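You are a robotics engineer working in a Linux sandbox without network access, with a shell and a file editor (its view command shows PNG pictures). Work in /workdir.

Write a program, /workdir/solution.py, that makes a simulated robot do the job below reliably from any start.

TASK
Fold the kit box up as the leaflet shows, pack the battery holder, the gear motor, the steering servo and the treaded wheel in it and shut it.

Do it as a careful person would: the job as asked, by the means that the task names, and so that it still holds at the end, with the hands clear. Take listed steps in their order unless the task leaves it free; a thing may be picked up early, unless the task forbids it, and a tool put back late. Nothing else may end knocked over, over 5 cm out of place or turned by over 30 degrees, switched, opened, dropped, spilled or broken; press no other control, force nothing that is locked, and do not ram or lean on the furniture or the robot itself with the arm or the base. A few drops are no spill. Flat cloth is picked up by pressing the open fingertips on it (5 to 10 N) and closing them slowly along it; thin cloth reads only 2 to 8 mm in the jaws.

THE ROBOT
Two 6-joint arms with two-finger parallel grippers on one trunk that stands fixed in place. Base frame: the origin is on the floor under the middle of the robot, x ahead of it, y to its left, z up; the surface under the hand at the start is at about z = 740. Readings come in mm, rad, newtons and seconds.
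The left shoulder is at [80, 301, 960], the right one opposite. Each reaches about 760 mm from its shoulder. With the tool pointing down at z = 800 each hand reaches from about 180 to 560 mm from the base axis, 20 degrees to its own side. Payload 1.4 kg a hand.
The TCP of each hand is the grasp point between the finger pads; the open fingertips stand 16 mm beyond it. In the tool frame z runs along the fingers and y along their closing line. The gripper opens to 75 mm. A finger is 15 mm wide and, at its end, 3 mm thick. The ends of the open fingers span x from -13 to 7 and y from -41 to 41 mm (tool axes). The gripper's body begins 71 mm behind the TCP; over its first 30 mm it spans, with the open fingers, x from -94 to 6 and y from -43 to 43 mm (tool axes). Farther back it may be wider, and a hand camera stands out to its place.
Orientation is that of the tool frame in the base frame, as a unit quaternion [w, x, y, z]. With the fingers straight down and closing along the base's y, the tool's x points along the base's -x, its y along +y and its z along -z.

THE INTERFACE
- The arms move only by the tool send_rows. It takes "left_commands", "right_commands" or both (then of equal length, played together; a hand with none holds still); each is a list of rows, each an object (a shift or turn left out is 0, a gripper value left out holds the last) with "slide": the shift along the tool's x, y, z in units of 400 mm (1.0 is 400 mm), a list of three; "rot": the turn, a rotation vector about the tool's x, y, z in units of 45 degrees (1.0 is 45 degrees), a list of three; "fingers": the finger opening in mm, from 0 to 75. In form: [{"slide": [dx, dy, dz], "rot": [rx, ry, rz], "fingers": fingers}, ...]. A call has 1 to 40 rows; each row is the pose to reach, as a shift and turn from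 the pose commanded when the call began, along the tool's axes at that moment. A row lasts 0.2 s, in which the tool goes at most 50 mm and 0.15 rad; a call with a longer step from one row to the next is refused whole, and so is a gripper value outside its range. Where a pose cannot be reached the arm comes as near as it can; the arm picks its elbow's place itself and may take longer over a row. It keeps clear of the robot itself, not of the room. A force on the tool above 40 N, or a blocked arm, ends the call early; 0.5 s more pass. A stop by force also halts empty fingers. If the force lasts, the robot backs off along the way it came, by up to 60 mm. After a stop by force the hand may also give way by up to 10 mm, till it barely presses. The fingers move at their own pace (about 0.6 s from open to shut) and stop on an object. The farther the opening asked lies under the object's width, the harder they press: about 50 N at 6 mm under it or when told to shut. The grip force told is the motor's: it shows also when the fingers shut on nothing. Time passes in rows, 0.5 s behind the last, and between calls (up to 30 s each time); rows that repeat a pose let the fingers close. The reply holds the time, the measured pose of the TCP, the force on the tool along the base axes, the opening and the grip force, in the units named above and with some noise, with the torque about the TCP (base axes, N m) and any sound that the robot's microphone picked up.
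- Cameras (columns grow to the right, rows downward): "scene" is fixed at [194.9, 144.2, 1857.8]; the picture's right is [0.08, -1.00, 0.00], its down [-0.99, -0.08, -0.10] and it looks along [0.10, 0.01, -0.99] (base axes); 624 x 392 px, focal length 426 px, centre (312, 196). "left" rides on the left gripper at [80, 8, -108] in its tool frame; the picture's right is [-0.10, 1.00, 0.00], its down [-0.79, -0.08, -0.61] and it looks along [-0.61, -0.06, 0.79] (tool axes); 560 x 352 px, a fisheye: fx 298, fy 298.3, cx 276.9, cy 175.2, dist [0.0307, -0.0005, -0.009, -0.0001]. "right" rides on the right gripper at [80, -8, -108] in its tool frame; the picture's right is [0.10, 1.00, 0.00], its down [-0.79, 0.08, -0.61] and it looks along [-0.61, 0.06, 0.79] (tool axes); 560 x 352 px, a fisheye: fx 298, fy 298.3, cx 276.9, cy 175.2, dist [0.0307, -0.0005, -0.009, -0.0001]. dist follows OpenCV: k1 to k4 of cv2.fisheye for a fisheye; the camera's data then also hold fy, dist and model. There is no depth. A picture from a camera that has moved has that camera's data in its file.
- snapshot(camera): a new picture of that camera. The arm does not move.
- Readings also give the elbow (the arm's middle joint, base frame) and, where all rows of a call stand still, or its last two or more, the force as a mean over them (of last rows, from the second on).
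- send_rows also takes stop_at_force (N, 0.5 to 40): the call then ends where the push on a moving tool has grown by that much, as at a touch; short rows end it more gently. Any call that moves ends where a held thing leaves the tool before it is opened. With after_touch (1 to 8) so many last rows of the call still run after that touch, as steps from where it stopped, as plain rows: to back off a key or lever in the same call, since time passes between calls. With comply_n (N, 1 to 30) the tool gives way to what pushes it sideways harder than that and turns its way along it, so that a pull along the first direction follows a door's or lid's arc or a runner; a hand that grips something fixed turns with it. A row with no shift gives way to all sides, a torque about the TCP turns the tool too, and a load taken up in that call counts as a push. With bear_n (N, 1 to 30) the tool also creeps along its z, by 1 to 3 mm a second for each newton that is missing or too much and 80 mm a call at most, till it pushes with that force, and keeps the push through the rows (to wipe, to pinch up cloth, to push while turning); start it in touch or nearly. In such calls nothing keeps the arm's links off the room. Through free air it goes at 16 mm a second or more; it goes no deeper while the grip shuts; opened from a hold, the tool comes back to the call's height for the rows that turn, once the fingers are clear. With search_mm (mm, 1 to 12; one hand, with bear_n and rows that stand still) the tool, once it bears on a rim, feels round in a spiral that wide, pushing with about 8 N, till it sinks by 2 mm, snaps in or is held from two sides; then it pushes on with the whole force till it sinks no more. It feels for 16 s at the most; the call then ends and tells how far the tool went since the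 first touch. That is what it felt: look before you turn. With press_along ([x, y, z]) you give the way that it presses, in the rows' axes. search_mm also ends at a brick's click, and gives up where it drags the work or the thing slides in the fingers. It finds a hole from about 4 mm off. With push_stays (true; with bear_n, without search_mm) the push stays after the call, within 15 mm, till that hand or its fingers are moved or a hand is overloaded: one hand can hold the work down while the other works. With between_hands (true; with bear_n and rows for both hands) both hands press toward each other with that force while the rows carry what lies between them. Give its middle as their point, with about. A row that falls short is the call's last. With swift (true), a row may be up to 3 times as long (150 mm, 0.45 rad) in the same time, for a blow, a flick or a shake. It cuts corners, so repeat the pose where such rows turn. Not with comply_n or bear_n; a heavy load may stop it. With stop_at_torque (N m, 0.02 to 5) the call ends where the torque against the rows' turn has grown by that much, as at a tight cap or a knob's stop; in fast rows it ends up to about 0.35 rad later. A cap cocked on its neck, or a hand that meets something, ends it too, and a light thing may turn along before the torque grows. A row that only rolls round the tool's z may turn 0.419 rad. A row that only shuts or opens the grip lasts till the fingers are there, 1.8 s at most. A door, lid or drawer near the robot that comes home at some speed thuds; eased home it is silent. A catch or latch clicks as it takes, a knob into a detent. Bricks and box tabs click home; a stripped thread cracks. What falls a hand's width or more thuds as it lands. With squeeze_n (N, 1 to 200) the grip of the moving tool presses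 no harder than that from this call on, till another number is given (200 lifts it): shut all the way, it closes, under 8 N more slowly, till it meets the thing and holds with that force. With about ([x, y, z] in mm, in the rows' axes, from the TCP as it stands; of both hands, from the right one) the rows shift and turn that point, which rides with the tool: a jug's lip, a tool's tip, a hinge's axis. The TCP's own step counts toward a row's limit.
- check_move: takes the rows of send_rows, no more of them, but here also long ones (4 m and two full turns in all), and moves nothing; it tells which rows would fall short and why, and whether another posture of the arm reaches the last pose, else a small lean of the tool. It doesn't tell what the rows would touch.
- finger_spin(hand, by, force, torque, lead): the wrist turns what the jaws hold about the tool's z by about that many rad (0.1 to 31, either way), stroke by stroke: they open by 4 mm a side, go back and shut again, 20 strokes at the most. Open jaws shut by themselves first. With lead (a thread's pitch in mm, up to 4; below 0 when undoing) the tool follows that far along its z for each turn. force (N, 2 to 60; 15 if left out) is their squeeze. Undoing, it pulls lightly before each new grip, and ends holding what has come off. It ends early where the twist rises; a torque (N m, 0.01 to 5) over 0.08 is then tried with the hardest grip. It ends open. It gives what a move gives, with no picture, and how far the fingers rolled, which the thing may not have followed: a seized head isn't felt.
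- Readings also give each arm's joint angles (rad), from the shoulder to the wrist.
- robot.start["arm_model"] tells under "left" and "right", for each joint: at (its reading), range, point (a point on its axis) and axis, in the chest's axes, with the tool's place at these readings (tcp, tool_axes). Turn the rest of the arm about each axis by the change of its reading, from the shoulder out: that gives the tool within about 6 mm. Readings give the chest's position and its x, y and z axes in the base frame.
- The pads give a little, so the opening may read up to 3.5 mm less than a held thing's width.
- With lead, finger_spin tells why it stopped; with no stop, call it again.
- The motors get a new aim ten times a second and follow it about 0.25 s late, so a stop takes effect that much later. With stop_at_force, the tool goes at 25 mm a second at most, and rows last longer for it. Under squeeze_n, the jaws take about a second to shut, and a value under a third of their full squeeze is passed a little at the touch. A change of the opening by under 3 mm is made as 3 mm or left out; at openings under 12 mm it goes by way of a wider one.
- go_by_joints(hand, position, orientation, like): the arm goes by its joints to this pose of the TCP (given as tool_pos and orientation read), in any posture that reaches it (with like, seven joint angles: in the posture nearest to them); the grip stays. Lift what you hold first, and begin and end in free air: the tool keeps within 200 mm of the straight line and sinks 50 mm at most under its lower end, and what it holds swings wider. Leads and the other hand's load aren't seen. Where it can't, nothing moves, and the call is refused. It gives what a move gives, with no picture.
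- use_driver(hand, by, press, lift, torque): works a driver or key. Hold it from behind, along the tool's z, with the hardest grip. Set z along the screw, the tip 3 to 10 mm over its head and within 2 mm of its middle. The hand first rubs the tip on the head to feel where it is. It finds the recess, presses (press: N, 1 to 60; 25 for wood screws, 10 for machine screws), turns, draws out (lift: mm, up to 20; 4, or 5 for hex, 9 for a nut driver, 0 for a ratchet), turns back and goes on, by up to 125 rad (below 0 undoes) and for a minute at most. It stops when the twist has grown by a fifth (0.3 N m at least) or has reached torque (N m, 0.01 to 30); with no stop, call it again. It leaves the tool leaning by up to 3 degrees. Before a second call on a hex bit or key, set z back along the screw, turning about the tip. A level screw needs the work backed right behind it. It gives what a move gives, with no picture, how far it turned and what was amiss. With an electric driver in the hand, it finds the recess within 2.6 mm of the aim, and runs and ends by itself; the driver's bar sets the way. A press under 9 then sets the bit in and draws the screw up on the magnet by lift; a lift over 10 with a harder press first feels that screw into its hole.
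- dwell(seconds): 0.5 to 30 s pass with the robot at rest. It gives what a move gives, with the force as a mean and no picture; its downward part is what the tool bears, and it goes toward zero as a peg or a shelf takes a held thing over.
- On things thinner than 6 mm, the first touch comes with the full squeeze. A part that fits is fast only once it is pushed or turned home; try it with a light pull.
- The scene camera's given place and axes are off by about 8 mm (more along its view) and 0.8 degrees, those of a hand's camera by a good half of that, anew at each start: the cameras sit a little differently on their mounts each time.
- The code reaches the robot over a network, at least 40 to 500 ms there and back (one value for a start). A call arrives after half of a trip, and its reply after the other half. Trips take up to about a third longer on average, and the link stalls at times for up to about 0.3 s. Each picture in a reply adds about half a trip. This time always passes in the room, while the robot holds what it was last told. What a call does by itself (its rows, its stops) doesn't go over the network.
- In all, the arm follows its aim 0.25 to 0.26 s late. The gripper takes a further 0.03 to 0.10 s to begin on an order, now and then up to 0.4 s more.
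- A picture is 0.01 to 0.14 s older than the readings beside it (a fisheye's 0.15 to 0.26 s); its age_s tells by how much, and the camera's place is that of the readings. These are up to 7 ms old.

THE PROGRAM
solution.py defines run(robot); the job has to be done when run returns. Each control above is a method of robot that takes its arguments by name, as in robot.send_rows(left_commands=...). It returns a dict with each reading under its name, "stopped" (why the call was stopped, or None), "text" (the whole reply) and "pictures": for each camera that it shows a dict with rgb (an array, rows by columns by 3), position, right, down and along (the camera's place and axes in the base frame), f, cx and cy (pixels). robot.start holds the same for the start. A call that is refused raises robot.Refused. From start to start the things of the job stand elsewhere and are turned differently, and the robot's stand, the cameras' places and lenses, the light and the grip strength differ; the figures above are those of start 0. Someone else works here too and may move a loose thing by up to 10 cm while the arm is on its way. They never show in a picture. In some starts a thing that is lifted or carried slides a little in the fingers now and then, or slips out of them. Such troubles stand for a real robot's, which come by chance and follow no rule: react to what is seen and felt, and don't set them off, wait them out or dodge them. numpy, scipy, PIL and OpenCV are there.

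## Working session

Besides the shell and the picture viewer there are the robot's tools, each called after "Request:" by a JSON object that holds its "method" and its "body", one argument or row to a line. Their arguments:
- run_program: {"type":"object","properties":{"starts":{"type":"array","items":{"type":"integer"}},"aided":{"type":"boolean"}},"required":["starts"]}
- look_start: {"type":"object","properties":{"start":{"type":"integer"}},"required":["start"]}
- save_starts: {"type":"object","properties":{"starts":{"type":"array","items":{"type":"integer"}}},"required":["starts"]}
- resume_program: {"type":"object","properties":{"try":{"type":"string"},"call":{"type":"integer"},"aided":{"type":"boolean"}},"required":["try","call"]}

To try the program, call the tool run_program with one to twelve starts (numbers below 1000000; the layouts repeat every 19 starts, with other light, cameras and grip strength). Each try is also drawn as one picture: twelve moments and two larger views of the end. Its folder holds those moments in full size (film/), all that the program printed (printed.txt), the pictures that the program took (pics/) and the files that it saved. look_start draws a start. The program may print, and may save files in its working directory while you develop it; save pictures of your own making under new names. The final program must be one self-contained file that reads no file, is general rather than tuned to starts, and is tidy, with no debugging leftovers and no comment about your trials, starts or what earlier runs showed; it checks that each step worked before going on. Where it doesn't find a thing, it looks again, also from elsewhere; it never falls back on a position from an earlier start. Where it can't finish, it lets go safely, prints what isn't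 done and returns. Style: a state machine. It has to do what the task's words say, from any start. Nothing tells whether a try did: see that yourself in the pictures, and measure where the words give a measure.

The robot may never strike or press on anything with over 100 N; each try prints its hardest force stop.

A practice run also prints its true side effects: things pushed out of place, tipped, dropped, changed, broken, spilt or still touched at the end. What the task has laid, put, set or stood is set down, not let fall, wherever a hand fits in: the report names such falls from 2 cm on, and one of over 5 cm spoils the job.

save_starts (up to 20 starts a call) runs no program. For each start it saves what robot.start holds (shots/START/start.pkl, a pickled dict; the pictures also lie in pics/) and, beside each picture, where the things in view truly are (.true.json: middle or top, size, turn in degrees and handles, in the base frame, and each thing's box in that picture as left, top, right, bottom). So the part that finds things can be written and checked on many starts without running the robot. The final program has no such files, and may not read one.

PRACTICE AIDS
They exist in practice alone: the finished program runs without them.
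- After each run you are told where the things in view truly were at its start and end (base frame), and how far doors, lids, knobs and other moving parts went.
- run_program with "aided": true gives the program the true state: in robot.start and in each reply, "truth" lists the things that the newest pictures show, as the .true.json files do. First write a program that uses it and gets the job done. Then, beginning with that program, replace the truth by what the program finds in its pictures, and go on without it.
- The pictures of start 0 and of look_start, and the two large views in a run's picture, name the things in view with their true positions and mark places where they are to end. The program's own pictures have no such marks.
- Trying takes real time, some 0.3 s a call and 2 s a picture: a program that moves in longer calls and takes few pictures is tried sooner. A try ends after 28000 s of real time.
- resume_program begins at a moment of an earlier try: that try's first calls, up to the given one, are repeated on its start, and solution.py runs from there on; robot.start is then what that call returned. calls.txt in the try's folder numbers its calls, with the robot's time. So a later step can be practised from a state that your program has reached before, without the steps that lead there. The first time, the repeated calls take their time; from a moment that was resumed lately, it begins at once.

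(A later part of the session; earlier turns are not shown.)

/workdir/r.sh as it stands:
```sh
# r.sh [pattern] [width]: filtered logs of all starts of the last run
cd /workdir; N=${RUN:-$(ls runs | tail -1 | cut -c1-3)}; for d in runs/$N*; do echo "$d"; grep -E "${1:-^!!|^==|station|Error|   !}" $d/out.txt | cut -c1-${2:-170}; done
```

Request:
{"method": "run_program", "body": {
  "starts": [21,22,23,24,29,36],
  "aided": true
}}

```text
start 21: the program ran to its end; ended at 856 s after 331 calls; force stops 0; side effects: kit box inner is still touched; kit box lid is still touched; picture: runs/089_start21/film.png
truly, at the start (base frame, mm): kit box middle [323.0, -131.0, 741.0], turned -7.0 degrees; battery holder middle [563.0, -464.0, 749.0], turned 145.0 degrees; kit box inside top [323.0, -130.0, 743.0], turned -7.0 degrees; gear motor middle [315.0, 368.0, 749.0], turned 47.0 degrees; steering servo middle [460.0, 205.0, 749.0], turned 104.0 degrees; treaded wheel middle [378.0, -428.0, 749.0], turned 46.0 degrees; kit box front wall middle [310.0, -236.0, 741.0], turned to -0.0 degrees (shut 90.0, open 0.0); kit box wall top middle [307.0, -263.0, 741.0], turned to -0.0 degrees (shut 90.0, open 0.0); kit box inner wall middle [303.0, -290.0, 741.0], turned to 0.0 degrees (shut 90.0, open 0.0); kit box left front ear middle [200.0, -225.0, 741.0], turned to -0.0 degrees (shut 90.0, open 0.0); kit box right front ear middle [420.0, -251.0, 741.0], turned to -0.0 degrees (shut 90.0, open 0.0); kit box left side middle [213.0, -118.0, 741.0], turned to 0.0 degrees (shut 90.0, open 0.0); kit box right side middle [433.0, -145.0, 741.0], turned to 0.0 degrees (shut 90.0, open 0.0); kit box lid flap middle [359.0, 169.0, 741.0], turned to 0.0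 degrees (shut 90.0, open 0.0); kit box back wall middle [335.0, -26.0, 741.0], turned to -0.0 degrees (shut 90.0, open 0.0); kit box left back ear middle [226.0, -13.0, 741.0], turned to 0.0 degrees (shut 90.0, open 0.0)
truly, at the end (base frame, mm): kit box middle [381.0, -148.0, 742.0], turned 1.0 degrees; battery holder middle [563.0, -464.0, 749.0], turned 145.0 degrees; kit box inside top [381.0, -147.0, 743.0], turned 1.0 degrees; gear motor middle [315.0, 368.0, 749.0], turned 47.0 degrees; steering servo middle [513.0, 396.0, 749.0], turned -166.0 degrees; treaded wheel middle [274.0, -404.0, 749.0], turned 46.0 degrees; kit box wall top middle [381.0, -244.0, 791.0], turned to 22.0 degrees (shut 90.0, open 0.0); kit box lid middle [379.0, 58.0, 741.0], turned to -0.0 degrees (shut 90.0, open 0.0); kit box front wall middle [381.0, -237.0, 765.0], turned to 72.7 degrees (shut 90.0, open 0.0); kit box lid flap middle [378.0, 154.0, 742.0], turned to 0.3 degrees (shut 90.0, open 0.0); kit box inner wall middle [381.0, -235.0, 816.0], turned to 16.2 degrees (shut 90.0, open 0.0); kit box left front ear middle [317.0, -223.0, 772.0], turned to 97.7 degrees (shut 90.0, open 0.0); kit box left lid wing middle [278.0, 60.0, 742.0], turned to 0.1 degrees (shut 90.0, open 0.0); kit box right front ear middle [445.0, -222.0, 771.0], turned to 97.3 degrees (shut 90.0, open 0.0); kit box right lid wing middle [479.0, 62.0, 742.0], turned to 0.1 degrees (shut 90.0, open 0.0); kit box back wall middle [380.0, -43.0, 741.0], turned to -0.0 degrees (shut 90.0, open 0.0)
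truly, parts that move: kit box front wall turns from 90 (shut) to 0 (open) degrees: -0 at the start, -0.1 to 100.6 on the way, 72.7 at the end; kit box wall top turns from 90 (shut) to 0 (open) degrees: -0 at the start, -0 to 57.7 on the way, 22 at the end; kit box inner wall turns from 90 (shut) to 0 (open) degrees: 0 at the start, -0.9 to 46.8 on the way, 16.2 at the end; kit box left front ear turns from 90 (shut) to 0 (open) degrees: -0 at the start, -44.1 to 164.4 on the way, 97.7 at the end; kit box right front ear turns from 90 (shut) to 0 (open) degrees: -0 at the start, -60.2 to 163.8 on the way, 97.3 at the end; kit box left side turns from 90 (shut) to 0 (open) degrees: 0 at the start, 0 to 153 on the way, 75.9 at the end; kit box right side turns from 90 (shut) to 0 (open) degrees: 0 at the start, 0 to 155.3 on the way, 77.6 at the end; kit box lid flap turns from 90 (shut) to 0 (open) degrees: 0 at the start, 0 to 0.3 on the way, 0.3 at the end

start 22: the program ran to its end; ended at 1046 s after 404 calls; force stops 0; side effects: kit box is still touched; kit box inner is still touched; picture: runs/089_start22/film.png
truly, at the start (base frame, mm): kit box middle [357.0, -132.0, 741.0], turned -9.0 degrees; battery holder middle [438.0, -417.0, 749.0], turned 53.0 degrees; kit box inside top [357.0, -130.0, 743.0], turned -9.0 degrees; gear motor middle [441.0, 262.0, 749.0], turned -70.0 degrees; steering servo middle [284.0, 199.0, 749.0], turned -140.0 degrees; treaded wheel middle [612.0, -343.0, 749.0], turned 178.0 degrees; kit box inner wall middle [332.0, -290.0, 741.0], turned to 0.0 degrees (shut 90.0, open 0.0); kit box left back ear middle [265.0, -11.0, 741.0], turned to 0.0 degrees (shut 90.0, open 0.0); kit box wall top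 middle [336.0, -263.0, 741.0], turned to -0.0 degrees (shut 90.0, open 0.0); kit box left lid wing middle [291.0, 91.0, 741.0], turned to 0.0 degrees (shut 90.0, open 0.0); kit box front wall middle [340.0, -236.0, 741.0], turned to -0.0 degrees (shut 90.0, open 0.0); kit box back wall middle [374.0, -27.0, 741.0], turned to -0.0 degrees (shut 90.0, open 0.0); kit box lid middle [390.0, 72.0, 741.0], turned to 0.0 degrees (shut 90.0, open 0.0); kit box left front ear middle [231.0, -220.0, 741.0], turned to -0.0 degrees (shut 90.0, open 0.0); kit box right front ear middle [449.0, -255.0, 741.0], turned to -0.0 degrees (shut 90.0, open 0.0); kit box left side middle [248.0, -114.0, 741.0], turned to 0.0 degrees (shut 90.0, open 0.0)
truly, at the end (base frame, mm): kit box middle [381.0, -156.0, 741.0], turned 4.0 degrees; battery holder middle [438.0, -417.0, 749.0], turned 53.0 degrees; kit box inside top [381.0, -154.0, 743.0], turned 4.0 degrees; gear motor middle [510.0, 328.0, 749.0], turned 3.0 degrees; treaded wheel middle [612.0, -343.0, 749.0], turned 178.0 degrees; kit box inner wall middle [387.0, -240.0, 816.0], turned to 37.0 degrees (shut 90.0, open 0.0); kit box wall top middle [387.0, -250.0, 791.0], turned to 2.7 degrees (shut 90.0, open 0.0); kit box back wall middle [374.0, -50.0, 742.0], turned to 0.0 degrees (shut 90.0, open 0.0); kit box front wall middle [387.0, -243.0, 765.0], turned to 75.7 degrees (shut 90.0, open 0.0); kit box left front ear middle [330.0, -238.0, 765.0], turned to 89.7 degrees (shut 90.0, open 0.0); kit box left side middle [295.0, -162.0, 766.0], turned to 91.3 degrees (shut 90.0, open 0.0); kit box right side middle [467.0, -150.0, 766.0], turned to 91.6 degrees (shut 90.0, open 0.0); kit box right front ear middle [443.0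, -225.0, 765.0], turned to 99.5 degrees (shut 90.0, open 0.0); kit box left back ear middle [276.0, -61.0, 766.0], turned to -28.4 degrees (shut 90.0, open 0.0); kit box right back ear middle [471.0, -47.0, 766.0], turned to -23.2 degrees (shut 90.0, open 0.0); kit box lid middle [367.0, 50.0, 742.0], turned to -0.0 degrees (shut 90.0, open 0.0)
truly, parts that move: kit box inner wall turns from 90 (shut) to 0 (open) degrees: 0 at the start, -3.2 to 102.8 on the way, 37 at the end; kit box left back ear turns from 90 (shut) to 0 (open) degrees: 0 at the start, -51.2 to 0 on the way, -28.4 at the end; kit box wall top turns from 90 (shut) to 0 (open) degrees: -0 at the start, -29 to 78.2 on the way, 2.7 at the end; kit box left lid wing turns from 90 (shut) to 0 (open) degrees: 0 at the start, 0 to 0.1 on the way, 0.1 at the end; kit box front wall turns from 90 (shut) to 0 (open) degrees: -0 at the start, -0.1 to 97 on the way, 75.7 at the end; kit box back wall turns from 90 (shut) to 0 (open) degrees: -0 at the start, -4.3 to 0.6 on the way, 0 at the end; kit box lid turns from 90 (shut) to 0 (open) degrees: 0 at the start, 0 to 3.3 on the way, -0 at the end; kit box left front ear turns from 90 (shut) to 0 (open) degrees: -0 at the start, -50.9 to 163.4 on the way, 89.7 at the end

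start 23: the program ran to its end; ended at 1501 s after 620 calls; force stops 0; side effects: none; picture: runs/089_start23/film.png
truly, at the start (base frame, mm): kit box middle [373.0, -151.0, 741.0], turned -11.0 degrees; battery holder middle [637.0, -412.0, 749.0], turned 123.0 degrees; kit box inside top [373.0, -150.0, 743.0], turned -11.0 degrees; gear motor middle [601.0, -103.0, 749.0], turned 98.0 degrees; steering servo middle [600.0, 260.0, 749.0], turned 34.0 degrees; treaded wheel middle [394.0, -480.0, 749.0], turned -176.0 degrees; kit box inner wall middle [342.0, -308.0, 741.0], turned to 0.0 degrees (shut 90.0, open 0.0); kit box wall top middle [347.0, -282.0, 741.0], turned to -0.0 degrees (shut 90.0, open 0.0); kit box front wall middle [352.0, -255.0, 741.0], turned to -0.0 degrees (shut 90.0, open 0.0); kit box left front ear middle [244.0, -235.0, 741.0], turned to -0.0 degrees (shut 90.0, open 0.0); kit box right front ear middle [461.0, -278.0, 741.0], turned to -0.0 degrees (shut 90.0, open 0.0); kit box left side middle [264.0, -130.0, 741.0], turned to 0.0 degrees (shut 90.0, open 0.0); kit box right side middle [481.0, -172.0, 741.0], turned to 0.0 degrees (shut 90.0, open 0.0); kit box lid flap middle [431.0, 145.0, 741.0], turned to 0.0 degrees (shut 90.0, open 0.0); kit box back wall middle [393.0, -47.0, 741.0], turned to -0.0 degrees (shut 90.0, open 0.0); kit box left back ear middle [285.0, -27.0, 741.0], turned to 0.0 degrees (shut 90.0, open 0.0)
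truly, at the end (base frame, mm): kit box middle [387.0, -122.0, 741.0], turned 0.0 degrees; steering servo middle [355.0, -154.0, 752.0], turned 1.0 degrees; kit box wall top middle [387.0, -201.0, 790.0], turned to 80.0 degrees (shut 90.0, open 0.0); kit box lid flap middle [387.0, -192.0, 784.0], turned to 90.4 degrees (shut 90.0, open 0.0); kit box front wall middle [387.0, -204.0, 766.0], turned to 89.5 degrees (shut 90.0, open 0.0); kit box left lid wing middle [309.0, -119.0, 779.0], turned to 102.3 degrees (shut 90.0, open 0.0); kit box left side middle [301.0, -122.0, 766.0], turned to 91.6 degrees (shut 90.0, open 0.0); kit box lid middle [387.0, -115.0, 797.0], turned to 87.7 degrees (shut 90.0, open 0.0); kit box right side middle [474.0, -123.0, 766.0], turned to 88.7 degrees (shut 90.0, open 0.0); kit box back wall middle [388.0, -39.0, 766.0], turned to 87.0 degrees (shut 90.0, open 0.0)
truly, parts that move: kit box inner wall turns from 90 (shut) to 0 (open) degrees: 0 at the start, -6.9 to 112.8 on the way, 99 at the end; kit box wall top turns from 90 (shut) to 0 (open) degrees: -0 at the start, -0 to 100.4 on the way, 80 at the end; kit box front wall turns from 90 (shut) to 0 (open) degrees: -0 at the start, -0.1 to 92.4 on the way, 89.5 at the end; kit box left front ear turns from 90 (shut) to 0 (open) degrees: -0 at the start, -54 to 166.9 on the way, 89.6 at the end; kit box right front ear turns from 90 (shut) to 0 (open) degrees: -0 at the start, -46.1 to 158.9 on the way, 89.9 at the end; kit box left side turns from 90 (shut) to 0 (open) degrees: 0 at the start, 0 to 156.1 on the way, 91.6 at the end; kit box right side turns from 90 (shut) to 0 (open) degrees: 0 at the start, 0 to 153.7 on the way, 88.7 at the end; kit box lid flap turns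 from 90 (shut) to 0 (open) degrees: 0 at the start, 0 to 115.4 on the way, 90.4 at the end
The box is folded, packed and shut.

start 24: the program ran to its end; ended at 962 s after 379 calls; force stops 0; side effects: kit box is still touched; picture: runs/089_start24/film.png
truly, at the start (base frame, mm): kit box middle [409.0, -2.0, 742.0], turned -179.0 degrees; battery holder middle [398.0, -366.0, 749.0], turned 170.0 degrees; kit box inside top [409.0, -4.0, 743.0], turned -179.0 degrees; gear motor middle [461.0, 406.0, 749.0], turned -178.0 degrees; steering servo middle [490.0, 295.0, 749.0], turned -8.0 degrees; treaded wheel middle [624.0, -322.0, 749.0], turned 85.0 degrees; kit box right front ear middle [297.0, 104.0, 742.0], turned to 0.0 degrees (shut 90.0, open 0.0); kit box right lid wing middle [311.0, -213.0, 741.0], turned to 0.0 degrees (shut 90.0, open 0.0); kit box lid middle [411.0, -208.0, 741.0], turned to 0.1 degrees (shut 90.0, open 0.0); kit box right back ear middle [299.0, -109.0, 742.0], turned to -0.0 degrees (shut 90.0, open 0.0); kit box wall top middle [407.0, 131.0, 742.0], turned to 0.0 degrees (shut 90.0, open 0.0); kit box back wall middle [410.0, -108.0, 742.0], turned to -0.1 degrees (shut 90.0, open 0.0); kit box front wall middle [407.0, 104.0, 742.0], turned to 0.0 degrees (shut 90.0, open 0.0); kit box inner wall middle [407.0, 158.0, 742.0], turned to 0.0 degrees (shut 90.0, open 0.0); kit box right side middle [298.0, -4.0, 742.0], turned to -0.0 degrees (shut 90.0, open 0.0); kit box lid flap middle [412.0, -304.0, 741.0], turned to -0.0 degrees (shut 90.0, open 0.0)
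truly, at the end (base frame, mm): kit box middle [363.0, 169.0, 741.0], turned 178.0 degrees; battery holder middle [374.0, -401.0, 749.0], turned 162.0 degrees; kit box inside top [363.0, 168.0, 743.0], turned 178.0 degrees; gear motor middle [461.0, 406.0, 749.0], turned -178.0 degrees; steering servo middle [314.0, 440.0, 749.0], turned 31.0 degrees; treaded wheel middle [624.0, -322.0, 749.0], turned 85.0 degrees; kit box inner wall middle [366.0, 255.0, 796.0], turned to 72.5 degrees (shut 90.0, open 0.0); kit box back wall middle [360.0, 64.0, 742.0], turned to 0.0 degrees (shut 90.0, open 0.0); kit box wall top middle [366.0, 278.0, 785.0], turned to 33.2 degrees (shut 90.0, open 0.0); kit box front wall middle [366.0, 264.0, 762.0], turned to 56.0 degrees (shut 90.0, open 0.0); kit box right front ear middle [307.0, 250.0, 767.0], turned to 89.4 degrees (shut 90.0, open 0.0); kit box left side middle [450.0, 167.0, 766.0], turned to 87.9 degrees (shut 90.0, open 0.0); kit box right side middle [276.0, 172.0, 766.0], turned to 88.1 degrees (shut 90.0, open 0.0); kit box left front ear middle [423.0, 246.0, 767.0], turned to 89.3 degrees (shut 90.0, open 0.0); kit box left back ear middle [453.0, 62.0, 765.0], turned to -12.6 degrees (shut 90.0, open 0.0); kit box right back ear middle [262.0, 69.0, 765.0], turned to -23.0 degrees (shut 90.0, open 0.0)
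truly, parts that move: kit box right front ear turns from 90 (shut) to 0 (open) degrees: 0 at the start, -45 to 163.9 on the way, 89.4 at the end; kit box right lid wing turns from 90 (shut) to 0 (open) degrees: 0 at the start, 0 to 0.1 on the way, 0.1 at the end; kit box lid turns from 90 (shut) to 0 (open) degrees: 0.1 at the start, -0 to 2.3 on the way, -0 at the end; kit box right back ear turns from 90 (shut) to 0 (open) degrees: -0 at the start, -45.4 to -0 on the way, -23 at the end; kit box wall top turns from 90 (shut) to 0 (open) degrees: 0 at the start, 0 to 61.4 on the way, 33.2 at the end; kit box back wall turns from 90 (shut) to 0 (open) degrees: -0.1 at the start, -2.7 to 2.6 on the way, 0 at the end; kit box front wall turns from 90 (shut) to 0 (open) degrees: 0 at the start, -0.1 to 100.2 on the way, 56 at the end; kit box inner wall turns from 90 (shut) to 0 (open) degrees: 0 at the start, -1.6 to 122.7 on the way, 72.5 at the end

start 29: the program ran to its end; ended at 1462 s after 594 calls; force stops 0; side effects: none; picture: runs/089_start29/film.png
truly, at the start (base frame, mm): kit box middle [446.0, 37.0, 741.0], turned -24.0 degrees; battery holder middle [640.0, -201.0, 749.0], turned 88.0 degrees; kit box inside top [446.0, 39.0, 743.0], turned -24.0 degrees; gear motor middle [403.0, 413.0, 749.0], turned 2.0 degrees; steering servo middle [606.0, 405.0, 749.0], turned -2.0 degrees; treaded wheel middle [363.0, -279.0, 749.0], turned 70.0 degrees; kit box left back ear middle [387.0, 178.0, 741.0], turned to 0.0 degrees (shut 90.0, open 0.0); kit box inner wall middle [381.0, -109.0, 741.0], turned to 0.0 degrees (shut 90.0, open 0.0); kit box wall top middle [392.0, -85.0, 741.0], turned to -0.0 degrees (shut 90.0,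 open 0.0); kit box left front ear middle [301.0, -17.0, 741.0], turned to -0.0 degrees (shut 90.0, open 0.0); kit box front wall middle [403.0, -60.0, 741.0], turned to -0.0 degrees (shut 90.0, open 0.0); kit box left side middle [344.0, 82.0, 741.0], turned to 0.0 degrees (shut 90.0, open 0.0); kit box left lid wing middle [438.0, 269.0, 741.0], turned to 0.0 degrees (shut 90.0, open 0.0); kit box back wall middle [488.0, 134.0, 741.0], turned to -0.0 degrees (shut 90.0, open 0.0); kit box right front ear middle [503.0, -106.0, 741.0], turned to -0.0 degrees (shut 90.0, open 0.0); kit box lid middle [529.0, 226.0, 741.0], turned to 0.0 degrees (shut 90.0, open 0.0)
truly, at the end (base frame, mm): kit box middle [401.0, -116.0, 741.0], turned 1.0 degrees; battery holder middle [438.0, -152.0, 752.0], turned 0.0 degrees; kit box inside top [401.0, -115.0, 743.0], turned 1.0 degrees; gear motor middle [437.0, -67.0, 752.0], turned 0.0 degrees; steering servo middle [372.0, -83.0, 752.0], turned 2.0 degrees; treaded wheel middle [364.0, -144.0, 752.0], turned 52.0 degrees; kit box wall top middle [403.0, -195.0, 790.0], turned to 79.7 degrees (shut 90.0, open 0.0); kit box front wall middle [403.0, -198.0, 766.0], turned to 89.5 degrees (shut 90.0, open 0.0); kit box inner wall middle [403.0, -191.0, 767.0], turned to 99.3 degrees (shut 90.0, open 0.0); kit box lid flap middle [400.0, -47.0, 942.0], turned to 31.5 degrees (shut 90.0, open 0.0); kit box left side middle [314.0, -118.0, 766.0], turned to 89.0 degrees (shut 90.0, open 0.0); kit box right side middle [488.0, -115.0, 766.0], turned to 89.0 degrees (shut 90.0, open 0.0); kit box left lid wing middle [322.0, -39.0, 853.0], turned to 102.4 degrees (shut 90.0, open 0.0); kit box lid middle [400.0, -19.0, 853.0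], turned to 51.8 degrees (shut 90.0, open 0.0); kit box right lid wing middle [478.0, -36.0, 853.0], turned to 102.2 degrees (shut 90.0, open 0.0); kit box left back ear middle [340.0, -39.0, 766.0], turned to 90.5 degrees (shut 90.0, open 0.0)
truly, parts that move: kit box left back ear turns from 90 (shut) to 0 (open) degrees: 0 at the start, -54.2 to 168 on the way, 90.5 at the end; kit box inner wall turns from 90 (shut) to 0 (open) degrees: 0 at the start, 0 to 115.8 on the way, 99.3 at the end; kit box wall top turns from 90 (shut) to 0 (open) degrees: -0 at the start, -0 to 97.7 on the way, 79.7 at the end; kit box left front ear turns from 90 (shut) to 0 (open) degrees: -0 at the start, -53.8 to 167.3 on the way, 89.6 at the end; kit box front wall turns from 90 (shut) to 0 (open) degrees: -0 at the start, -0.1 to 90.9 on the way, 89.5 at the end; kit box left side turns from 90 (shut) to 0 (open) degrees: 0 at the start, 0 to 156.1 on the way, 89 at the end; kit box left lid wing turns from 90 (shut) to 0 (open) degrees: 0 at the start, 0 to 172 on the way, 102.4 at the end; kit box back wall turns from 90 (shut) to 0 (open) degrees: -0 at the start, -4.4 to 90.6 on the way, 83.3 at the end

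start 36: the program ran to its end; ended at 899 s after 401 calls; force stops 0; side effects: kit box inner is still touched; kit box lid is still touched; picture: runs/089_start36/film.png
truly, at the start (base frame, mm): kit box middle [401.0, 50.0, 741.0], turned -3.0 degrees; battery holder middle [462.0, -311.0, 749.0], turned 110.0 degrees; kit box inside top [401.0, 52.0, 743.0], turned -3.0 degrees; gear motor middle [498.0, 188.0, 752.0], turned 62.0 degrees; steering servo middle [234.0, 377.0, 749.0], turned -71.0 degrees; treaded wheel middle [510.0, -88.0, 752.0], turned 166.0 degrees; kit box back wall middle [407.0, 155.0, 741.0], turned to -0.0 degrees (shut 90.0, open 0.0); kit box left back ear middle [296.0, 161.0, 741.0], turned to 0.0 degrees (shut 90.0, open 0.0); kit box inner wall middle [392.0, -110.0, 742.0], turned to -0.0 degrees (shut 90.0, open 0.0); kit box left front ear middle [284.0, -51.0, 742.0], turned to -0.0 degrees (shut 90.0, open 0.0); kit box wall top middle [393.0, -83.0, 742.0], turned to -0.0 degrees (shut 90.0, open 0.0); kit box lid middle [412.0, 256.0, 741.0], turned to 0.0 degrees (shut 90.0, open 0.0); kit box left lid wing middle [312.0, 265.0, 741.0], turned to 0.0 degrees (shut 90.0, open 0.0); kit box front wall middle [395.0, -56.0, 742.0], turned to -0.0 degrees (shut 90.0, open 0.0); kit box left side middle [290.0, 56.0, 741.0], turned to 0.0 degrees (shut 90.0, open 0.0); kit box right back ear middle [517.0, 149.0, 741.0], turned to 0.0 degrees (shut 90.0, open 0.0)
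truly, at the end (base frame, mm): kit box middle [393.0, -172.0, 742.0], turned 0.0 degrees; battery holder middle [515.0, -409.0, 749.0], turned 167.0 degrees; kit box inside top [393.0, -170.0, 743.0], turned 0.0 degrees; gear motor middle [314.0, 430.0, 749.0], turned 28.0 degrees; steering servo middle [419.0, 454.0, 749.0], turned -8.0 degrees; treaded wheel middle [274.0, -410.0, 749.0], turned 70.0 degrees; kit box lid middle [393.0, 34.0, 741.0], turned to 0.0 degrees (shut 90.0, open 0.0); kit box wall top middle [393.0, -270.0, 790.0], turned to 13.8 degrees (shut 90.0, open 0.0); kit box front wall middle [393.0, -262.0, 764.0], turned to 70.8 degrees (shut 90.0, open 0.0); kit box inner wall middle [393.0, -268.0, 817.0], turned to 11.1 degrees (shut 90.0, open 0.0); kit box lid flap middle [393.0, 130.0, 741.0], turned to 0.1 degrees (shut 90.0, open 0.0); kit box left front ear middle [326.0, -247.0, 774.0], turned to 97.3 degrees (shut 90.0, open 0.0); kit box right front ear middle [460.0, -244.0, 773.0], turned to 101.4 degrees (shut 90.0, open 0.0); kit box left lid wing middle [292.0, 37.0, 742.0], turned to 0.1 degrees (shut 90.0, open 0.0); kit box right lid wing middle [493.0, 37.0, 742.0], turned to 0.9 degrees (shut 90.0, open 0.0); kit box back wall middle [393.0, -66.0, 741.0], turned to -0.0 degrees (shut 90.0, open 0.0)
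truly, parts that move: kit box back wall turns from 90 (shut) to 0 (open) degrees: -0 at the start, -6.7 to 2.2 on the way, -0 at the end; kit box left back ear turns from 90 (shut) to 0 (open) degrees: 0 at the start, -34.5 to 0 on the way, -10.3 at the end; kit box inner wall turns from 90 (shut) to 0 (open) degrees: -0 at the start, -0.2 to 41.2 on the way, 11.1 at the end; kit box left front ear turns from 90 (shut) to 0 (open) degrees: -0 at the start, -34.4 to 163.9 on the way, 97.3 at the end; kit box wall top turns from 90 (shut) to 0 (open) degrees: -0 at the start, -0 to 35.9 on the way, 13.8 at the end; kit box lid turns from 90 (shut) to 0 (open) degrees: 0 at the start, 0 to 6.9 on the way, 0 at the end; kit box left lid wing turns from 90 (shut) to 0 (open) degrees: 0 at the start, 0 to 0.1 on the way, 0.1 at the end; kit box front wall turns from 90 (shut) to 0 (open) degrees: -0 at the start, -0.1 to 116.6 on the way, 70.8 at the end
```

```bash
cd /workdir && sh r.sh "^!!|== END|Error" 200
```

```text
runs/089_start21
!! TROUBLE fold_front the tabs do not click home ['fold_front', 'held_at', 'seat_tabs', 'check'] 
!! TROUBLE fold_front the box does not look as it should ['fold_front', 'held_at', 'crease_top', 'look'] 
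!! TROUBLE fold_front the box does not look as it should ['fold_front', 'held_at', 'crease_top', 'look'] 
!! TROUBLE fold_front the box does not look as it should ['fold_front', 'held_at', 'crease_top', 'look'] 
runs/089_start22
!! TROUBLE fold_front the tabs do not click home ['fold_front', 'held_at', 'seat_tabs', 'check'] 
!! TROUBLE fold_front the tabs do not click home ['fold_front', 'held_at', 'seat_tabs', 'check'] 
!! TROUBLE fold_front the tabs do not click home ['fold_front', 'held_at', 'seat_tabs', 'check'] 
!! TROUBLE fold_front the tabs do not click home ['fold_front', 'held_at', 'seat_tabs', 'check'] 
runs/089_start23
!! TROUBLE fold_front the right hand is held up ['fold_front', 'held_at', 'roll_front', 'follow'] 
!! TROUBLE pack the gear motor does not stay where it is ['pack', 'pack_part', 'move_part'] 
!! TROUBLE pack the gear motor does not stay where it is ['pack', 'pack_part', 'move_part'] 
== END 0 left flap=90 back=87 lid=88
runs/089_start24
!! TROUBLE fold_front the left hand is held up ['fold_front', 'held_at', 'roll_front', 'follow'] 
!! TROUBLE fold_front the tabs do not click home ['fold_front', 'held_at', 'seat_tabs', 'check'] 
!! TROUBLE fold_front the tabs do not click home ['fold_front', 'held_at', 'seat_tabs', 'check'] 
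!! TROUBLE fold_front the tabs do not click home ['fold_front', 'held_at', 'seat_tabs', 'check'] 
runs/089_start29
!! TROUBLE fold_wings the crease of the flap does not take ['fold_wings', 'crease_in_stages', 'check'] 
!! TROUBLE pack the fingers do not get round the steering servo ['pack', 'pack_part', 'move_part', 'pick_up'] 
!! TROUBLE pack the fingers do not get round the steering servo ['pack', 'pack_part', 'move_part', 'pick_up'] 
!! TROUBLE shut the lid does not stay shut ['shut', 'check'] motor=437,-67,752,0,0
runs/089_start36
!! TROUBLE fold_sides the right arm would meet something ['fold_sides', 'crease_in_stages', 'bend', 'roll_to'] 
!! TROUBLE fold_front the box does not look as it should ['fold_front', 'held_at', 'roll_front', 'look'] 
!! TROUBLE fold_front the box does not look as it should ['fold_front', 'held_at', 'crease_top', 'look'] 
!! TROUBLE fold_front the box does not look as it should ['fold_front', 'held_at', 'crease_top', 'look'] 
```

```bash
cd /workdir && cat > s.sh <<'EOF'
# s.sh start step [ntrouble]: log of a step up to its n-th trouble
cd /workdir; N=${RUN:-$(ls runs | tail -1 | cut -c1-3)}; awk -v s="$2" -v n=${3:-1} -v k=${4:-0} '/^== CP/{if($4==s)on=1; else if(on)exit} on&&c>=k{print} on&&/^!!/{if(++c>=n)exit}' runs/${N}_start$1/out.txt | grep -v -E "take_stock|park|^#[0-9]+ . (hold_down|lift_off)" | grep -E "${G:-.}" | sed -E 's/ [bf]e[-+] [0-9-]+~[23].[0-9-]*.//g; s/crease_in_stages//; s/ be[-+]=[0-9-]+//g' | cut -c1-${W:-150}
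EOF
sh s.sh 21 fold_front; sh s.sh 22 fold_front
```

```text
== CP 170 fold_front
*173 l hold_down 0,25,3 e-4,2,1 r0,1,-0 F1,-6,-27 o74 box=382,-165,741,1,0
#174 r lift_front -20,-164,37 e2,4,-6 r1,-1,1 F0,1,-3 o75 
#175 r lift_front -20,-164,37 e-1,5,-2 r1,0,0 F-1,1,2 o75 
#176 r lift_front -20,-164,37 e1,1,-4 r1,0,0 F0,1,1 o75 
*177 r follow -20,-105,85 e1,4,1 r1,-1,-0 F-4,3,2 o75 front=39 inner=28 top=10
*178 r follow -20,-50,98 e3,2,2 r0,-1,-1 F-3,2,-0 o75 front=76
*179 r lift_front -20,-159,79 e1,0,-4 r0,0,-0 F2,-1,0 o75 front=36 inner=21 top=6
#183 r crease_top -20,-118,34 e3,1,-5 r1,0,-1 F0,5,-3 o75 
L184 r crease_top 229/0.78/-156 d0,-2,2 r0,0,-1 boxerr1,6,1 inner 25~2(21) front 38~2(36)
*185 r crease_top -20,-118,34 e6,2,-5 r0,0,-0 F1,-1,-1 o18 front=33
#186 r crease_top -20,-118,34 e1,1,-4 r0,0,-0 F-2,0,2 o18 
*187 r crease_top -20,-118,34 e1,0,-5 r0,0,-0 F-2,0,0 o2/54 front=37 inner=3 top=4
*188 r crease_top -20,-110,42 e1,1,-5 r0,0,-0 F-4,5,-4 o2/54 front=51
*189 r crease_top -20,-102,46 e0,8,-2 r2,0,-1 F-3,3,-4 o2/54 front=74
*190 r crease_top -20,-102,46 e1,20,-1 r5,0,-1 F5,3,-10 o2/54 fe+=105 fe-=111 front=92 top=9
*191 r crease_top -20,-105,44 e1,28,2 r7,0,-1 F6,1,-18 o4/54 fe+=151 fe-=149 front=100 inner=1 s-=76 top=27
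*192 r crease_top -20,-108,41 e2,30,5 r6,-1,-1 F7,-4,-18 o4/54 top=43
*193 r crease_top -20,-111,39 e4,33,9 r5,-1,0 F7,-6,-16 o5/53 box=383,-167,742,1,0 fe+=149 fe-=147 s-=74 top=58
*194 r crease_top -20,-112,39 e4,16,8 r3,-2,-0 F3,-3,-10 o4/55 fe+=97 fe-=98 front=78 top=53
*195 r crease_top -20,-112,39 e4,5,5 r1,-2,-1 F-2,-2,-2 o4/54 front=66 inner=-1 top=42
*196 r crease_top -20,-95,102 e2,-2,5 r0,-1,-1 F1,0,1 o24 front=55 inner=9 top=28
*198 l hold_down 0,30,14 e1,-1,1 r0,0,-0 F-1,1,-1 o75 s+=75
*199 l hold_down 0,30,3 e-4,2,1 r1,0,-0 F1,-7,-27 o75 s+=77 s-=77
#200 r roll_front -25,-104,43 e-1,-3,-3 r0,0,0 F-1,0,-1 o75 
L201 r roll_front 131/0.52/-84 d5,-9,1 r0,0,0 boxerr-3,15,0 s- 86~2(77) s+ 85~2(77) inner 17~5(9) front 41~2(55) top 48~5(28)
*202 r follow -25,-59,61 e2,-3,-0 r0,0,-1 F-1,6,0 o75/1 fe+=107 fe-=106 front=94
*203 r follow -25,-67,51 e2,-1,15 r0,1,-1 F3,4,-9 o51/20 fe+=129 fe-=126 front=96 top=14
*204 r follow -25,-67,51 e2,0,15 r1,1,-1 F2,5,-13 o51/20 fe+=140 fe-=137 inner=6
   ! send_rows ['stopped in row 1 (right hand): the held thing left the tool
*206 r follow -25,-67,51 e5,2,12 r1,0,-0 F1,4,-14 o47 box=380,-148,741,0,0 fe+=97 fe-=98 front=79 inner=8 top=22
*207 r follow -25,-66,42 e5,17,15 r4,-1,-1 F-2,5,-15 o45/31 fe+=110 fe-=108 front=94 inner=14 top=20
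*208 r follow -25,-66,42 e5,14,15 r3,-1,-1 F1,1,-14 o45/30 fe+=100 fe-=100 front=92 inner=17
*209 r follow -25,-66,42 e5,-1,11 r-2,-1,-0 F-2,2,-13 o44/27 fe+=97 fe-=98 front=72 inner=33 top=31
   ! send_rows ['stopped in row 2 (right hand): the held thing left the tool
*211 r follow -25,-68,32 e-17,-3,-6 r-1,4,0 F3,3,-4 o34/3 box=380,-146,741,0,0 front=70 inner=15 top=26
#212 r follow -25,-68,32 e-15,-3,-5 r-1,4,0 F5,2,-3 o34/3 
*213 r follow -25,-68,32 e1,2,-5 r0,1,-0 F4,2,-1 o34/1 front=76
*214 r follow -25,-72,18 e11,5,1 r1,-1,-0 F3,3,-2 o27/1 front=83
#215 r follow -25,-72,18 e9,4,0 r1,-1,-0 F0,1,-1 o27/1 
*216 r roll_front -25,-74,19 e8,-2,6 r-1,-1,-0 F-3,-1,0 o2/54 box=381,-148,741,1,0 front=90 inner=3 top=2
#217 r seat_tabs -25,-74,19 e8,-2,6 r-1,-1,-0 F-3,-1,1 o2/13 
#218 r seat_tabs -25,-74,19 e8,-2,4 r-1,-1,-0 F-1,-1,-10 o3/14 
#219 r seat_tabs -25,-74,19 e8,-1,4 r-1,-1,-0 F-2,0,-16 o3/14 
#220 r seat_tabs -25,-74,19 e8,-2,4 r-1,-1,-0 F-2,0,-19 o3/14 
#221 r seat_tabs -25,-74,19 e8,-2,3 r-1,-2,-0 F-1,0,-22 o3/14 
*222 r seat_tabs -25,-74,79 e3,-6,8 r-1,0,-0 F0,0,2 o30 front=68 inner=11 top=15
!! TROUBLE fold_front the tabs do not click home ['fold_front', 'held_at', 'seat_tabs', 'check'] 
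== CP 176 fold_front
#180 r lift_front -20,-164,37 e3,2,-4 r1,-1,0 F2,0,-4 o75 
#181 r lift_front -20,-164,37 e1,3,-3 r1,0,0 F0,1,1 o75 
#182 r lift_front -20,-164,37 e1,3,-4 r1,0,-0 F-1,0,0 o75 
*183 r follow -20,-105,85 e1,4,0 r1,-1,-1 F-3,3,2 o75/1 front=39 inner=28 top=8
*184 r follow -20,-50,98 e2,1,1 r0,-1,-0 F-2,2,1 o75/1 front=76
*185 r lift_front -20,-159,79 e0,-1,-3 r0,0,-0 F2,-1,-1 o75 front=36 inner=21 top=4
#189 r crease_top -20,-118,34 e4,0,-4 r0,0,-1 F0,3,-3 o75 
L190 r crease_top 220/0.89/-141 d-1,0,2 r0,0,-0 boxerr-4,-7,0 inner 22~2(21) front 39~2(36)
*191 r crease_top -20,-118,34 e5,3,-3 r0,-1,-0 F2,-1,-0 o18 front=34
#192 r crease_top -20,-118,34 e6,0,-3 r0,-1,-0 F0,0,1 o18 
#193 r crease_top -20,-118,34 e0,1,-2 r0,0,-0 F-2,1,2 o18 
*194 r crease_top -20,-118,34 e-1,1,-3 r0,0,-0 F-1,0,-1 o3/55 box=375,-162,742,4,0 front=37 inner=3
*195 r crease_top -20,-110,42 e0,1,-4 r0,0,-1 F-1,5,-5 o2/55 front=51
*196 r crease_top -20,-102,46 e1,8,-1 r2,0,-1 F2,3,-8 o3/55 front=73
*197 r crease_top -20,-102,46 e1,21,1 r5,0,-0 F4,1,-12 o3/55 fe+=102 fe-=104 front=92 top=8
*198 r crease_top -20,-105,44 e2,28,3 r6,-1,-1 F6,0,-16 o3/55 fe+=146 fe-=149 front=97 inner=1 s-=80 top=29
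*199 r crease_top -20,-108,41 e2,31,7 r6,-1,-0 F7,-4,-17 o4/55 fe+=143 fe-=146 top=46
*200 r crease_top -20,-111,39 e4,31,10 r4,-1,0 F6,-4,-15 o4/55 box=377,-162,742,5,0 fe+=114 fe-=116 front=94 inner=-1 top=65
*201 r crease_top -20,-112,39 e5,13,8 r2,-1,-0 F4,-3,-9 o4/55 fe+=100 fe-=97 front=71 top=61
*202 r crease_top -20,-112,39 e5,5,5 r1,-1,-0 F1,-2,-2 o3/55 front=61 inner=-2 top=46
*203 r crease_top -20,-95,102 e3,-2,9 r0,-2,-1 F2,1,2 o25 front=53 inner=8 top=33
*205 l hold_down 0,30,14 e1,1,2 r0,0,-0 F-1,1,-1 o75 s+=79
#207 r roll_front -25,-104,43 e4,-2,-2 r0,-2,0 F0,0,-2 o75 
L208 r roll_front 150/0.75/-124 d-2,-3,-0 r0,0,-0 boxerr-6,-2,-0 s- 86~2(80) s+ 85~2(79) inner 17~5(8) front 46~2(53) top 47~5(33)
*209 r follow -25,-59,61 e2,3,3 r1,-1,-1 F-1,5,1 o75/2 fe-=102 front=92
   ! send_rows ['stopped in row 5 (right hand): the held thing left the tool
*211 r follow -25,-67,51 e2,1,13 r0,1,-0 F2,2,-4 o46 box=376,-136,741,3,0 fe-=97 front=58 top=29
*212 r follow -25,-67,51 e2,-5,7 r-2,0,1 F2,4,-7 o46 front=50
*213 r follow -25,-66,42 e3,-10,-0 r-4,-1,1 F-2,6,-5 o40/2 front=38 inner=12 top=38
*214 r follow -25,-68,32 e3,-9,3 r-3,0,0 F2,9,-9 o35/5 top=48
*215 r follow -25,-72,18 e2,-14,3 r-4,0,0 F2,14,-10 o28/6 front=21 inner=18 top=66
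#216 r follow -25,-72,18 e2,-14,3 r-4,0,0 F0,13,-9 o28/8 
#217 r follow -25,-72,18 e2,-14,3 r-4,0,0 F-1,13,-9 o28/8 
*218 r roll_front -25,-73,19 e7,10,15 r1,-1,-2 F-3,-2,-6 o2/54 front=86 inner=0 top=4
#219 r seat_tabs -25,-73,19 e7,10,15 r1,-1,-1 F-1,-1,-5 o3/14 
*220 r seat_tabs -25,-73,19 e7,9,15 r1,-1,-1 F0,-2,-15 o3/15 top=6
*221 r seat_tabs -25,-73,19 e7,8,14 r1,-1,-1 F1,-2,-20 o3/16 front=84
*222 r seat_tabs -25,-73,19 e8,9,2 r1,-2,-1 F2,-1,-19 o4/12 top=8
#223 r seat_tabs -25,-73,19 e8,9,2 r1,-2,-1 F2,-2,-21 o4/12 
*224 r seat_tabs -25,-73,79 e3,-1,8 r-1,-1,1 F-2,0,2 o30 front=58 inner=9 top=22
!! TROUBLE fold_front the tabs do not click home ['fold_front', 'held_at', 'seat_tabs', 'check'] 
```

```bash
cd /workdir && for s in 23 24 29 36; do echo S$s; G="crease_top" W=125 sh s.sh $s fold_front | sed 's/crease_top//' | awk '/^L/||/o[2-9]\/5/' | awk 'NR<=2||NR==4||NR==7'; done; for s in 9 24 36; do echo 88S$s; RUN=088 G="crease_top" W=125 sh s.sh $s fold_front | sed 's/crease_top//' | awk '/^L/||/o[2-9]\/5/' | awk 'NR<=2||NR==4||NR==7'; done
```

```text
S23
L200 r  227/0.93/-156 d0,-1,1 r0,0,-0 boxerr-2,3,1 inner 19~2(15) front 40~2(36)
*204 r  -20,-118,34 e-2,-2,-1 r0,1,-0 F-2,0,-1 o2/58 inner=3 top=3
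*206 r  -20,-102,46 e-3,5,0 r1,1,-0 F-1,2,-4 o2/58 front=70 top=8
*209 r  -20,-108,41 e-2,26,6 r6,-1,1 F3,-3,-18 o3/58 fe+=100 fe-=106 top=51
S24
L205 l  270/1.00/-214 d0,0,3 r0,0,-0 boxerr-1,-2,-0 inner 23~2(24) front 39~2(36)
*209 l  -20,-118,34 e3,0,-3 r0,0,-1 F-1,-2,0 o2/59 front=37 inner=4 top=3
*211 l  -20,-102,46 e4,9,0 r2,-1,-1 F-5,3,-6 o2/59 front=74
*214 l  -20,-108,41 e6,33,7 r6,-2,-0 F6,-4,-17 o4/59 fe+=141 inner=-1 top=43
S29
L197 r  185/0.77/-100 d2,3,2 r0,0,-0 boxerr-6,5,0 s- 91~2(85) inner 14~2(20) front 39~2(35)
S36
L312 r  233/0.78/-154 d-2,-2,1 r0,0,0 boxerr-1,10,1 inner 21~2(18) front 37~2(36)
*316 r  -20,-118,34 e0,3,-4 r0,-1,-1 F-1,-2,2 o2/55 box=388,-167,742,-1,1 front=40 inner=3
*318 r  -20,-102,46 e-1,10,-6 r2,-1,-0 F-4,2,2 o2/55 front=77
*321 r  -20,-108,41 e2,34,-2 r9,-1,-0 F5,-2,-14 o6/55 fe-=156 front=109 inner=3 s-=64 top=31
88S9
L193 r  202/0.82/-97 d0,2,2 r0,0,0 boxerr-3,0,0 inner 20~2(20) front 38~2(33)
*196 r  -20,-118,34 e1,-1,-1 r0,0,-0 F-1,1,0 o2/52 front=35 inner=6 top=2
*198 r  -20,-102,46 e1,0,-0 r0,0,-0 F-3,6,-8 o2/51 front=62 top=13
*201 r  -20,-108,41 e1,2,-0 r1,0,-0 F0,7,-10 o2/52 front=53 top=85
88S24
L190 l  162/0.66/-4 d1,0,2 r0,0,-0 boxerr-2,-3,-0 be+ -28~9(-36) inner 24~2(21) front 37~2(34)
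*193 l  -20,-110,42 e1,-2,-3 r0,0,-0 F-4,6,-2 o2/59 front=50
*195 l  -20,-102,46 e2,20,2 r5,0,0 F1,1,-12 o2/59 front=90 top=9
*198 l  -20,-111,39 e2,12,6 r2,0,1 F3,-1,-12 o2/59 front=65 top=94
88S36
L284 r  164/0.66/-14 d-1,2,1 r0,0,0 boxerr-2,11,1 inner 20~2(20) front 38~2(34)
*288 r  -20,-118,34 e1,-1,-2 r1,0,-0 F-1,0,-0 o2/55 front=36 inner=3
*290 r  -20,-102,46 e2,6,-2 r2,-1,-0 F-2,5,-9 o2/55 front=70 top=6
*293 r  -20,-108,41 e3,8,3 r2,0,0 F2,0,-13 o3/55 front=68 inner=-1 top=78
```

```bash
cd /workdir; sh s.sh 23 shut | sed 's/ [a-z]*=[0-9-]*,[0-9-]*,752[0-9,-]*//g'; echo; sh s.sh 29 shut| sed 's/ [a-z]*=[0-9-]*,[0-9-]*,752[0-9,-]*//g'
```

```text
== CP 591 shut
*592 l push_lid 0,265,10 e3,-6,-7 r-1,0,0 F-3,-1,2 o0/44
#592 r push_lid 0,-83,33 e-1,-1,-2 r0,0,-0 F-2,2,2 o0/42 
*593 l follow 0,71,136 e7,-8,6 r-1,-1,0 F3,-3,0 o0/44 back=91 box=387,-121,741,0,0 lid=10 servo=35
*594 l follow 0,71,136 e2,-4,2 r0,1,0 F-1,-1,-0 o0/45 lid=8
#595 l follow 0,71,136 e0,-2,-1 r1,1,1 F-1,0,-2 o0/44 
*596 l follow 0,58,57 e-4,3,-7 r1,1,-0 F-2,1,-2 o75/1 lid=71
#597 l follow 0,58,57 e-4,3,-7 r1,1,0 F-1,2,-1 o75 
#598 l follow 0,58,57 e-3,3,-7 r1,1,0 F3,-1,-2 o75 
#599 r tuck_flap 0,-98,154 e-1,-1,-1 r0,0,-0 F-2,1,2 o36 
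L600 r tuck_flap 167/0.99/-120 d5,0,-0 r0,0,0 boxerr-1,3,0 top 75~2(80)
#601 r tuck_flap 0,-89,115 e0,0,0 r0,0,-0 F1,1,-1 o36 
*602 r tuck_flap 0,-73,90 e1,-2,-0 r0,0,-0 F0,0,-2 o36 back=89 flap=59 lid=73
*603 l tuck_flap 0,97,29 e15,-5,-4 r-1,-1,1 F3,-3,-2 o48 back=91 flap=63 lid=71
#604 l tuck_flap 0,97,29 e9,-5,-5 r0,0,1 F-1,-1,1 o48 
#605 l tuck_flap 0,97,29 e8,-4,-5 r0,0,1 F-2,1,0 o48 
#606 l tuck_flap 0,97,22 e9,-5,-2 r0,0,0 F5,-8,-17 o47 
*607 r follow 0,-62,95 e1,0,2 r0,0,-0 F-3,3,0 o37 flap=86 lid=66
L608 r tuck_flap 100/0.94/7 d2,-1,-1 r0,0,0 boxerr-3,4,0 top 75~2(80) flap 85~3(87) lid 67~2(66)
*609 r follow 0,-51,89 e0,1,2 r1,0,-0 F0,3,-2 o36/1 flap=111
*610 r follow 0,-55,75 e0,1,1 r0,0,-0 F2,3,-3 o36/2 flap=108 lid=72
*611 r follow 0,-57,61 e-1,2,2 r1,0,0 F1,2,-2 o36/1 lid=78
*612 r tuck_flap -1,-50,56 e1,-5,1 r-1,0,-0 F1,4,-3 o36/3 back=89 flap=94 lid=85
*613 r tuck_flap 1,-64,96 e1,0,0 r0,0,0 F-1,-1,0 o36 flap=93 wheel=353,-99,764,-144,35
*614 r press_lid 0,-52,48 e-1,-1,13 r0,0,0 F1,1,-17 o0/43 w+=107
*615 l press_lid 2,111,92 e8,-10,6 r-1,-1,-0 F-2,1,2 o48 flap=90 holder=437,-157,753,179,3 lid=88 w+=109
*616 r press_lid 0,-52,128 e-2,1,2 r1,0,0 F0,0,2 o0/42
#618 r inspect -15,-130,150 e-1,-3,-0 r0,0,0 F-2,0,1 o75 
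L619 r inspect 221/0.97/-139 d-2,5,-0 r0,0,1 boxerr-1,3,0 top 75~2(80) flap 85~3(90) w+ 104~2(111) lid 93~3(88)
== END 0 left flap=90 back=87 lid=88

== CP 558 shut
#559 l push_lid 0,265,10 e7,-6,-7 r0,0,-0 F-3,-1,2 o0/41 
#559 r push_lid 0,-83,33 e0,1,-3 r0,0,0 F-3,2,2 o0/46 
*560 l follow 0,71,136 e12,-11,15 r-2,-2,-0 F4,-2,0 o0/41 lid=10
*561 l follow 0,71,136 e3,-4,3 r1,0,-0 F-1,-1,-1 o0/41 back=91 lid=8
#562 l follow 0,71,136 e-1,-1,-2 r2,2,-0 F0,-1,-1 o0/42 
*563 l follow 0,58,57 e-7,3,-9 r2,2,-0 F-2,2,-3 o75 lid=73
*564 l follow 0,58,57 e-7,4,-11 r2,2,-0 F0,-1,-2 o75 lid=76
#565 l follow 0,58,57 e-6,4,-10 r2,2,-0 F-2,1,-0 o75 
#566 r tuck_flap 0,-98,154 e-1,-1,0 r1,0,-0 F0,1,2 o36 
L567 r tuck_flap 172/0.98/-137 d4,0,0 r0,0,-0 boxerr-4,4,0 top 74~2(80)
#568 r tuck_flap 0,-91,99 e1,0,-2 r0,0,0 F3,0,-0 o36 
*569 r tuck_flap 0,-75,74 e0,0,1 r0,0,-0 F0,2,-0 o36 back=87 flap=51 lid=82
*570 l tuck_flap 0,97,29 e24,-12,4 r-1,-3,1 F1,-2,-2 o48 flap=53
#571 l tuck_flap 0,97,29 e18,-11,4 r-1,-1,1 F-3,1,-1 o48/1 
#572 l tuck_flap 0,97,29 e17,-10,4 r-1,-1,1 F-2,0,1 o48 
*573 l tuck_flap 0,97,22 e20,-13,6 r-2,-2,-0 F3,-4,-12 o49/6 back=91 flap=42
#574 r follow 0,-62,95 e-3,9,3 r1,1,0 F-1,1,1 o36 
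#575 r follow 0,-62,95 e-3,6,2 r1,0,0 F-1,-1,1 o36 
#576 r follow 0,-62,95 e-1,2,1 r0,0,0 F2,-1,-0 o36 
L577 r tuck_flap 148/0.99/-113 d4,6,-1 r0,0,1 boxerr-8,-2,-0 top 74~2(80) flap 80~8(42) lid 80~2(82)
#578 r follow 0,-51,89 e-3,9,4 r2,0,0 F-1,1,-0 o36 
#579 r follow 0,-51,89 e-2,6,2 r1,0,0 F0,0,0 o36 
#580 r follow 0,-51,89 e0,2,-0 r0,0,0 F0,-1,0 o36 
*581 r follow 0,-55,75 e3,-3,0 r0,-1,-0 F1,-1,-0 o36 lid=84
#582 r follow 0,-55,75 e2,-2,-1 r0,-1,-0 F-1,1,-1 o36 
*583 r follow 0,-57,61 e0,4,9 r1,0,-0 F2,2,-5 o36 flap=26 lid=87
#584 r tuck_flap 0,-48,63 e2,1,-1 r0,-1,-0 F0,2,-0 o36/1 
*585 r tuck_flap 3,-56,101 e2,-1,1 r0,0,0 F0,-2,2 o36 flap=29
*586 r press_lid 0,-52,48 e-1,-2,3 r0,0,0 F1,1,-12 o0/42 flap=11
#587 l press_lid 2,118,92 e16,-11,6 r-1,-2,0 F1,0,2 o48 
*588 r press_lid 0,-52,128 e1,-1,2 r0,0,-0 F-2,0,1 o0/43 back=83 flap=29 lid=65
*590 r inspect -15,-130,150 e2,-1,-1 r0,0,0 F-2,0,0 o75 flap=32 lid=52
L591 r inspect 248/0.89/-69 d-6,-3,2 r0,0,0 boxerr-3,0,-0 top 74~2(80) flap 55~2(32) back 54~2(83) lid 48~2(52)
!! TROUBLE shut the lid does not stay shut ['shut', 'check']
```

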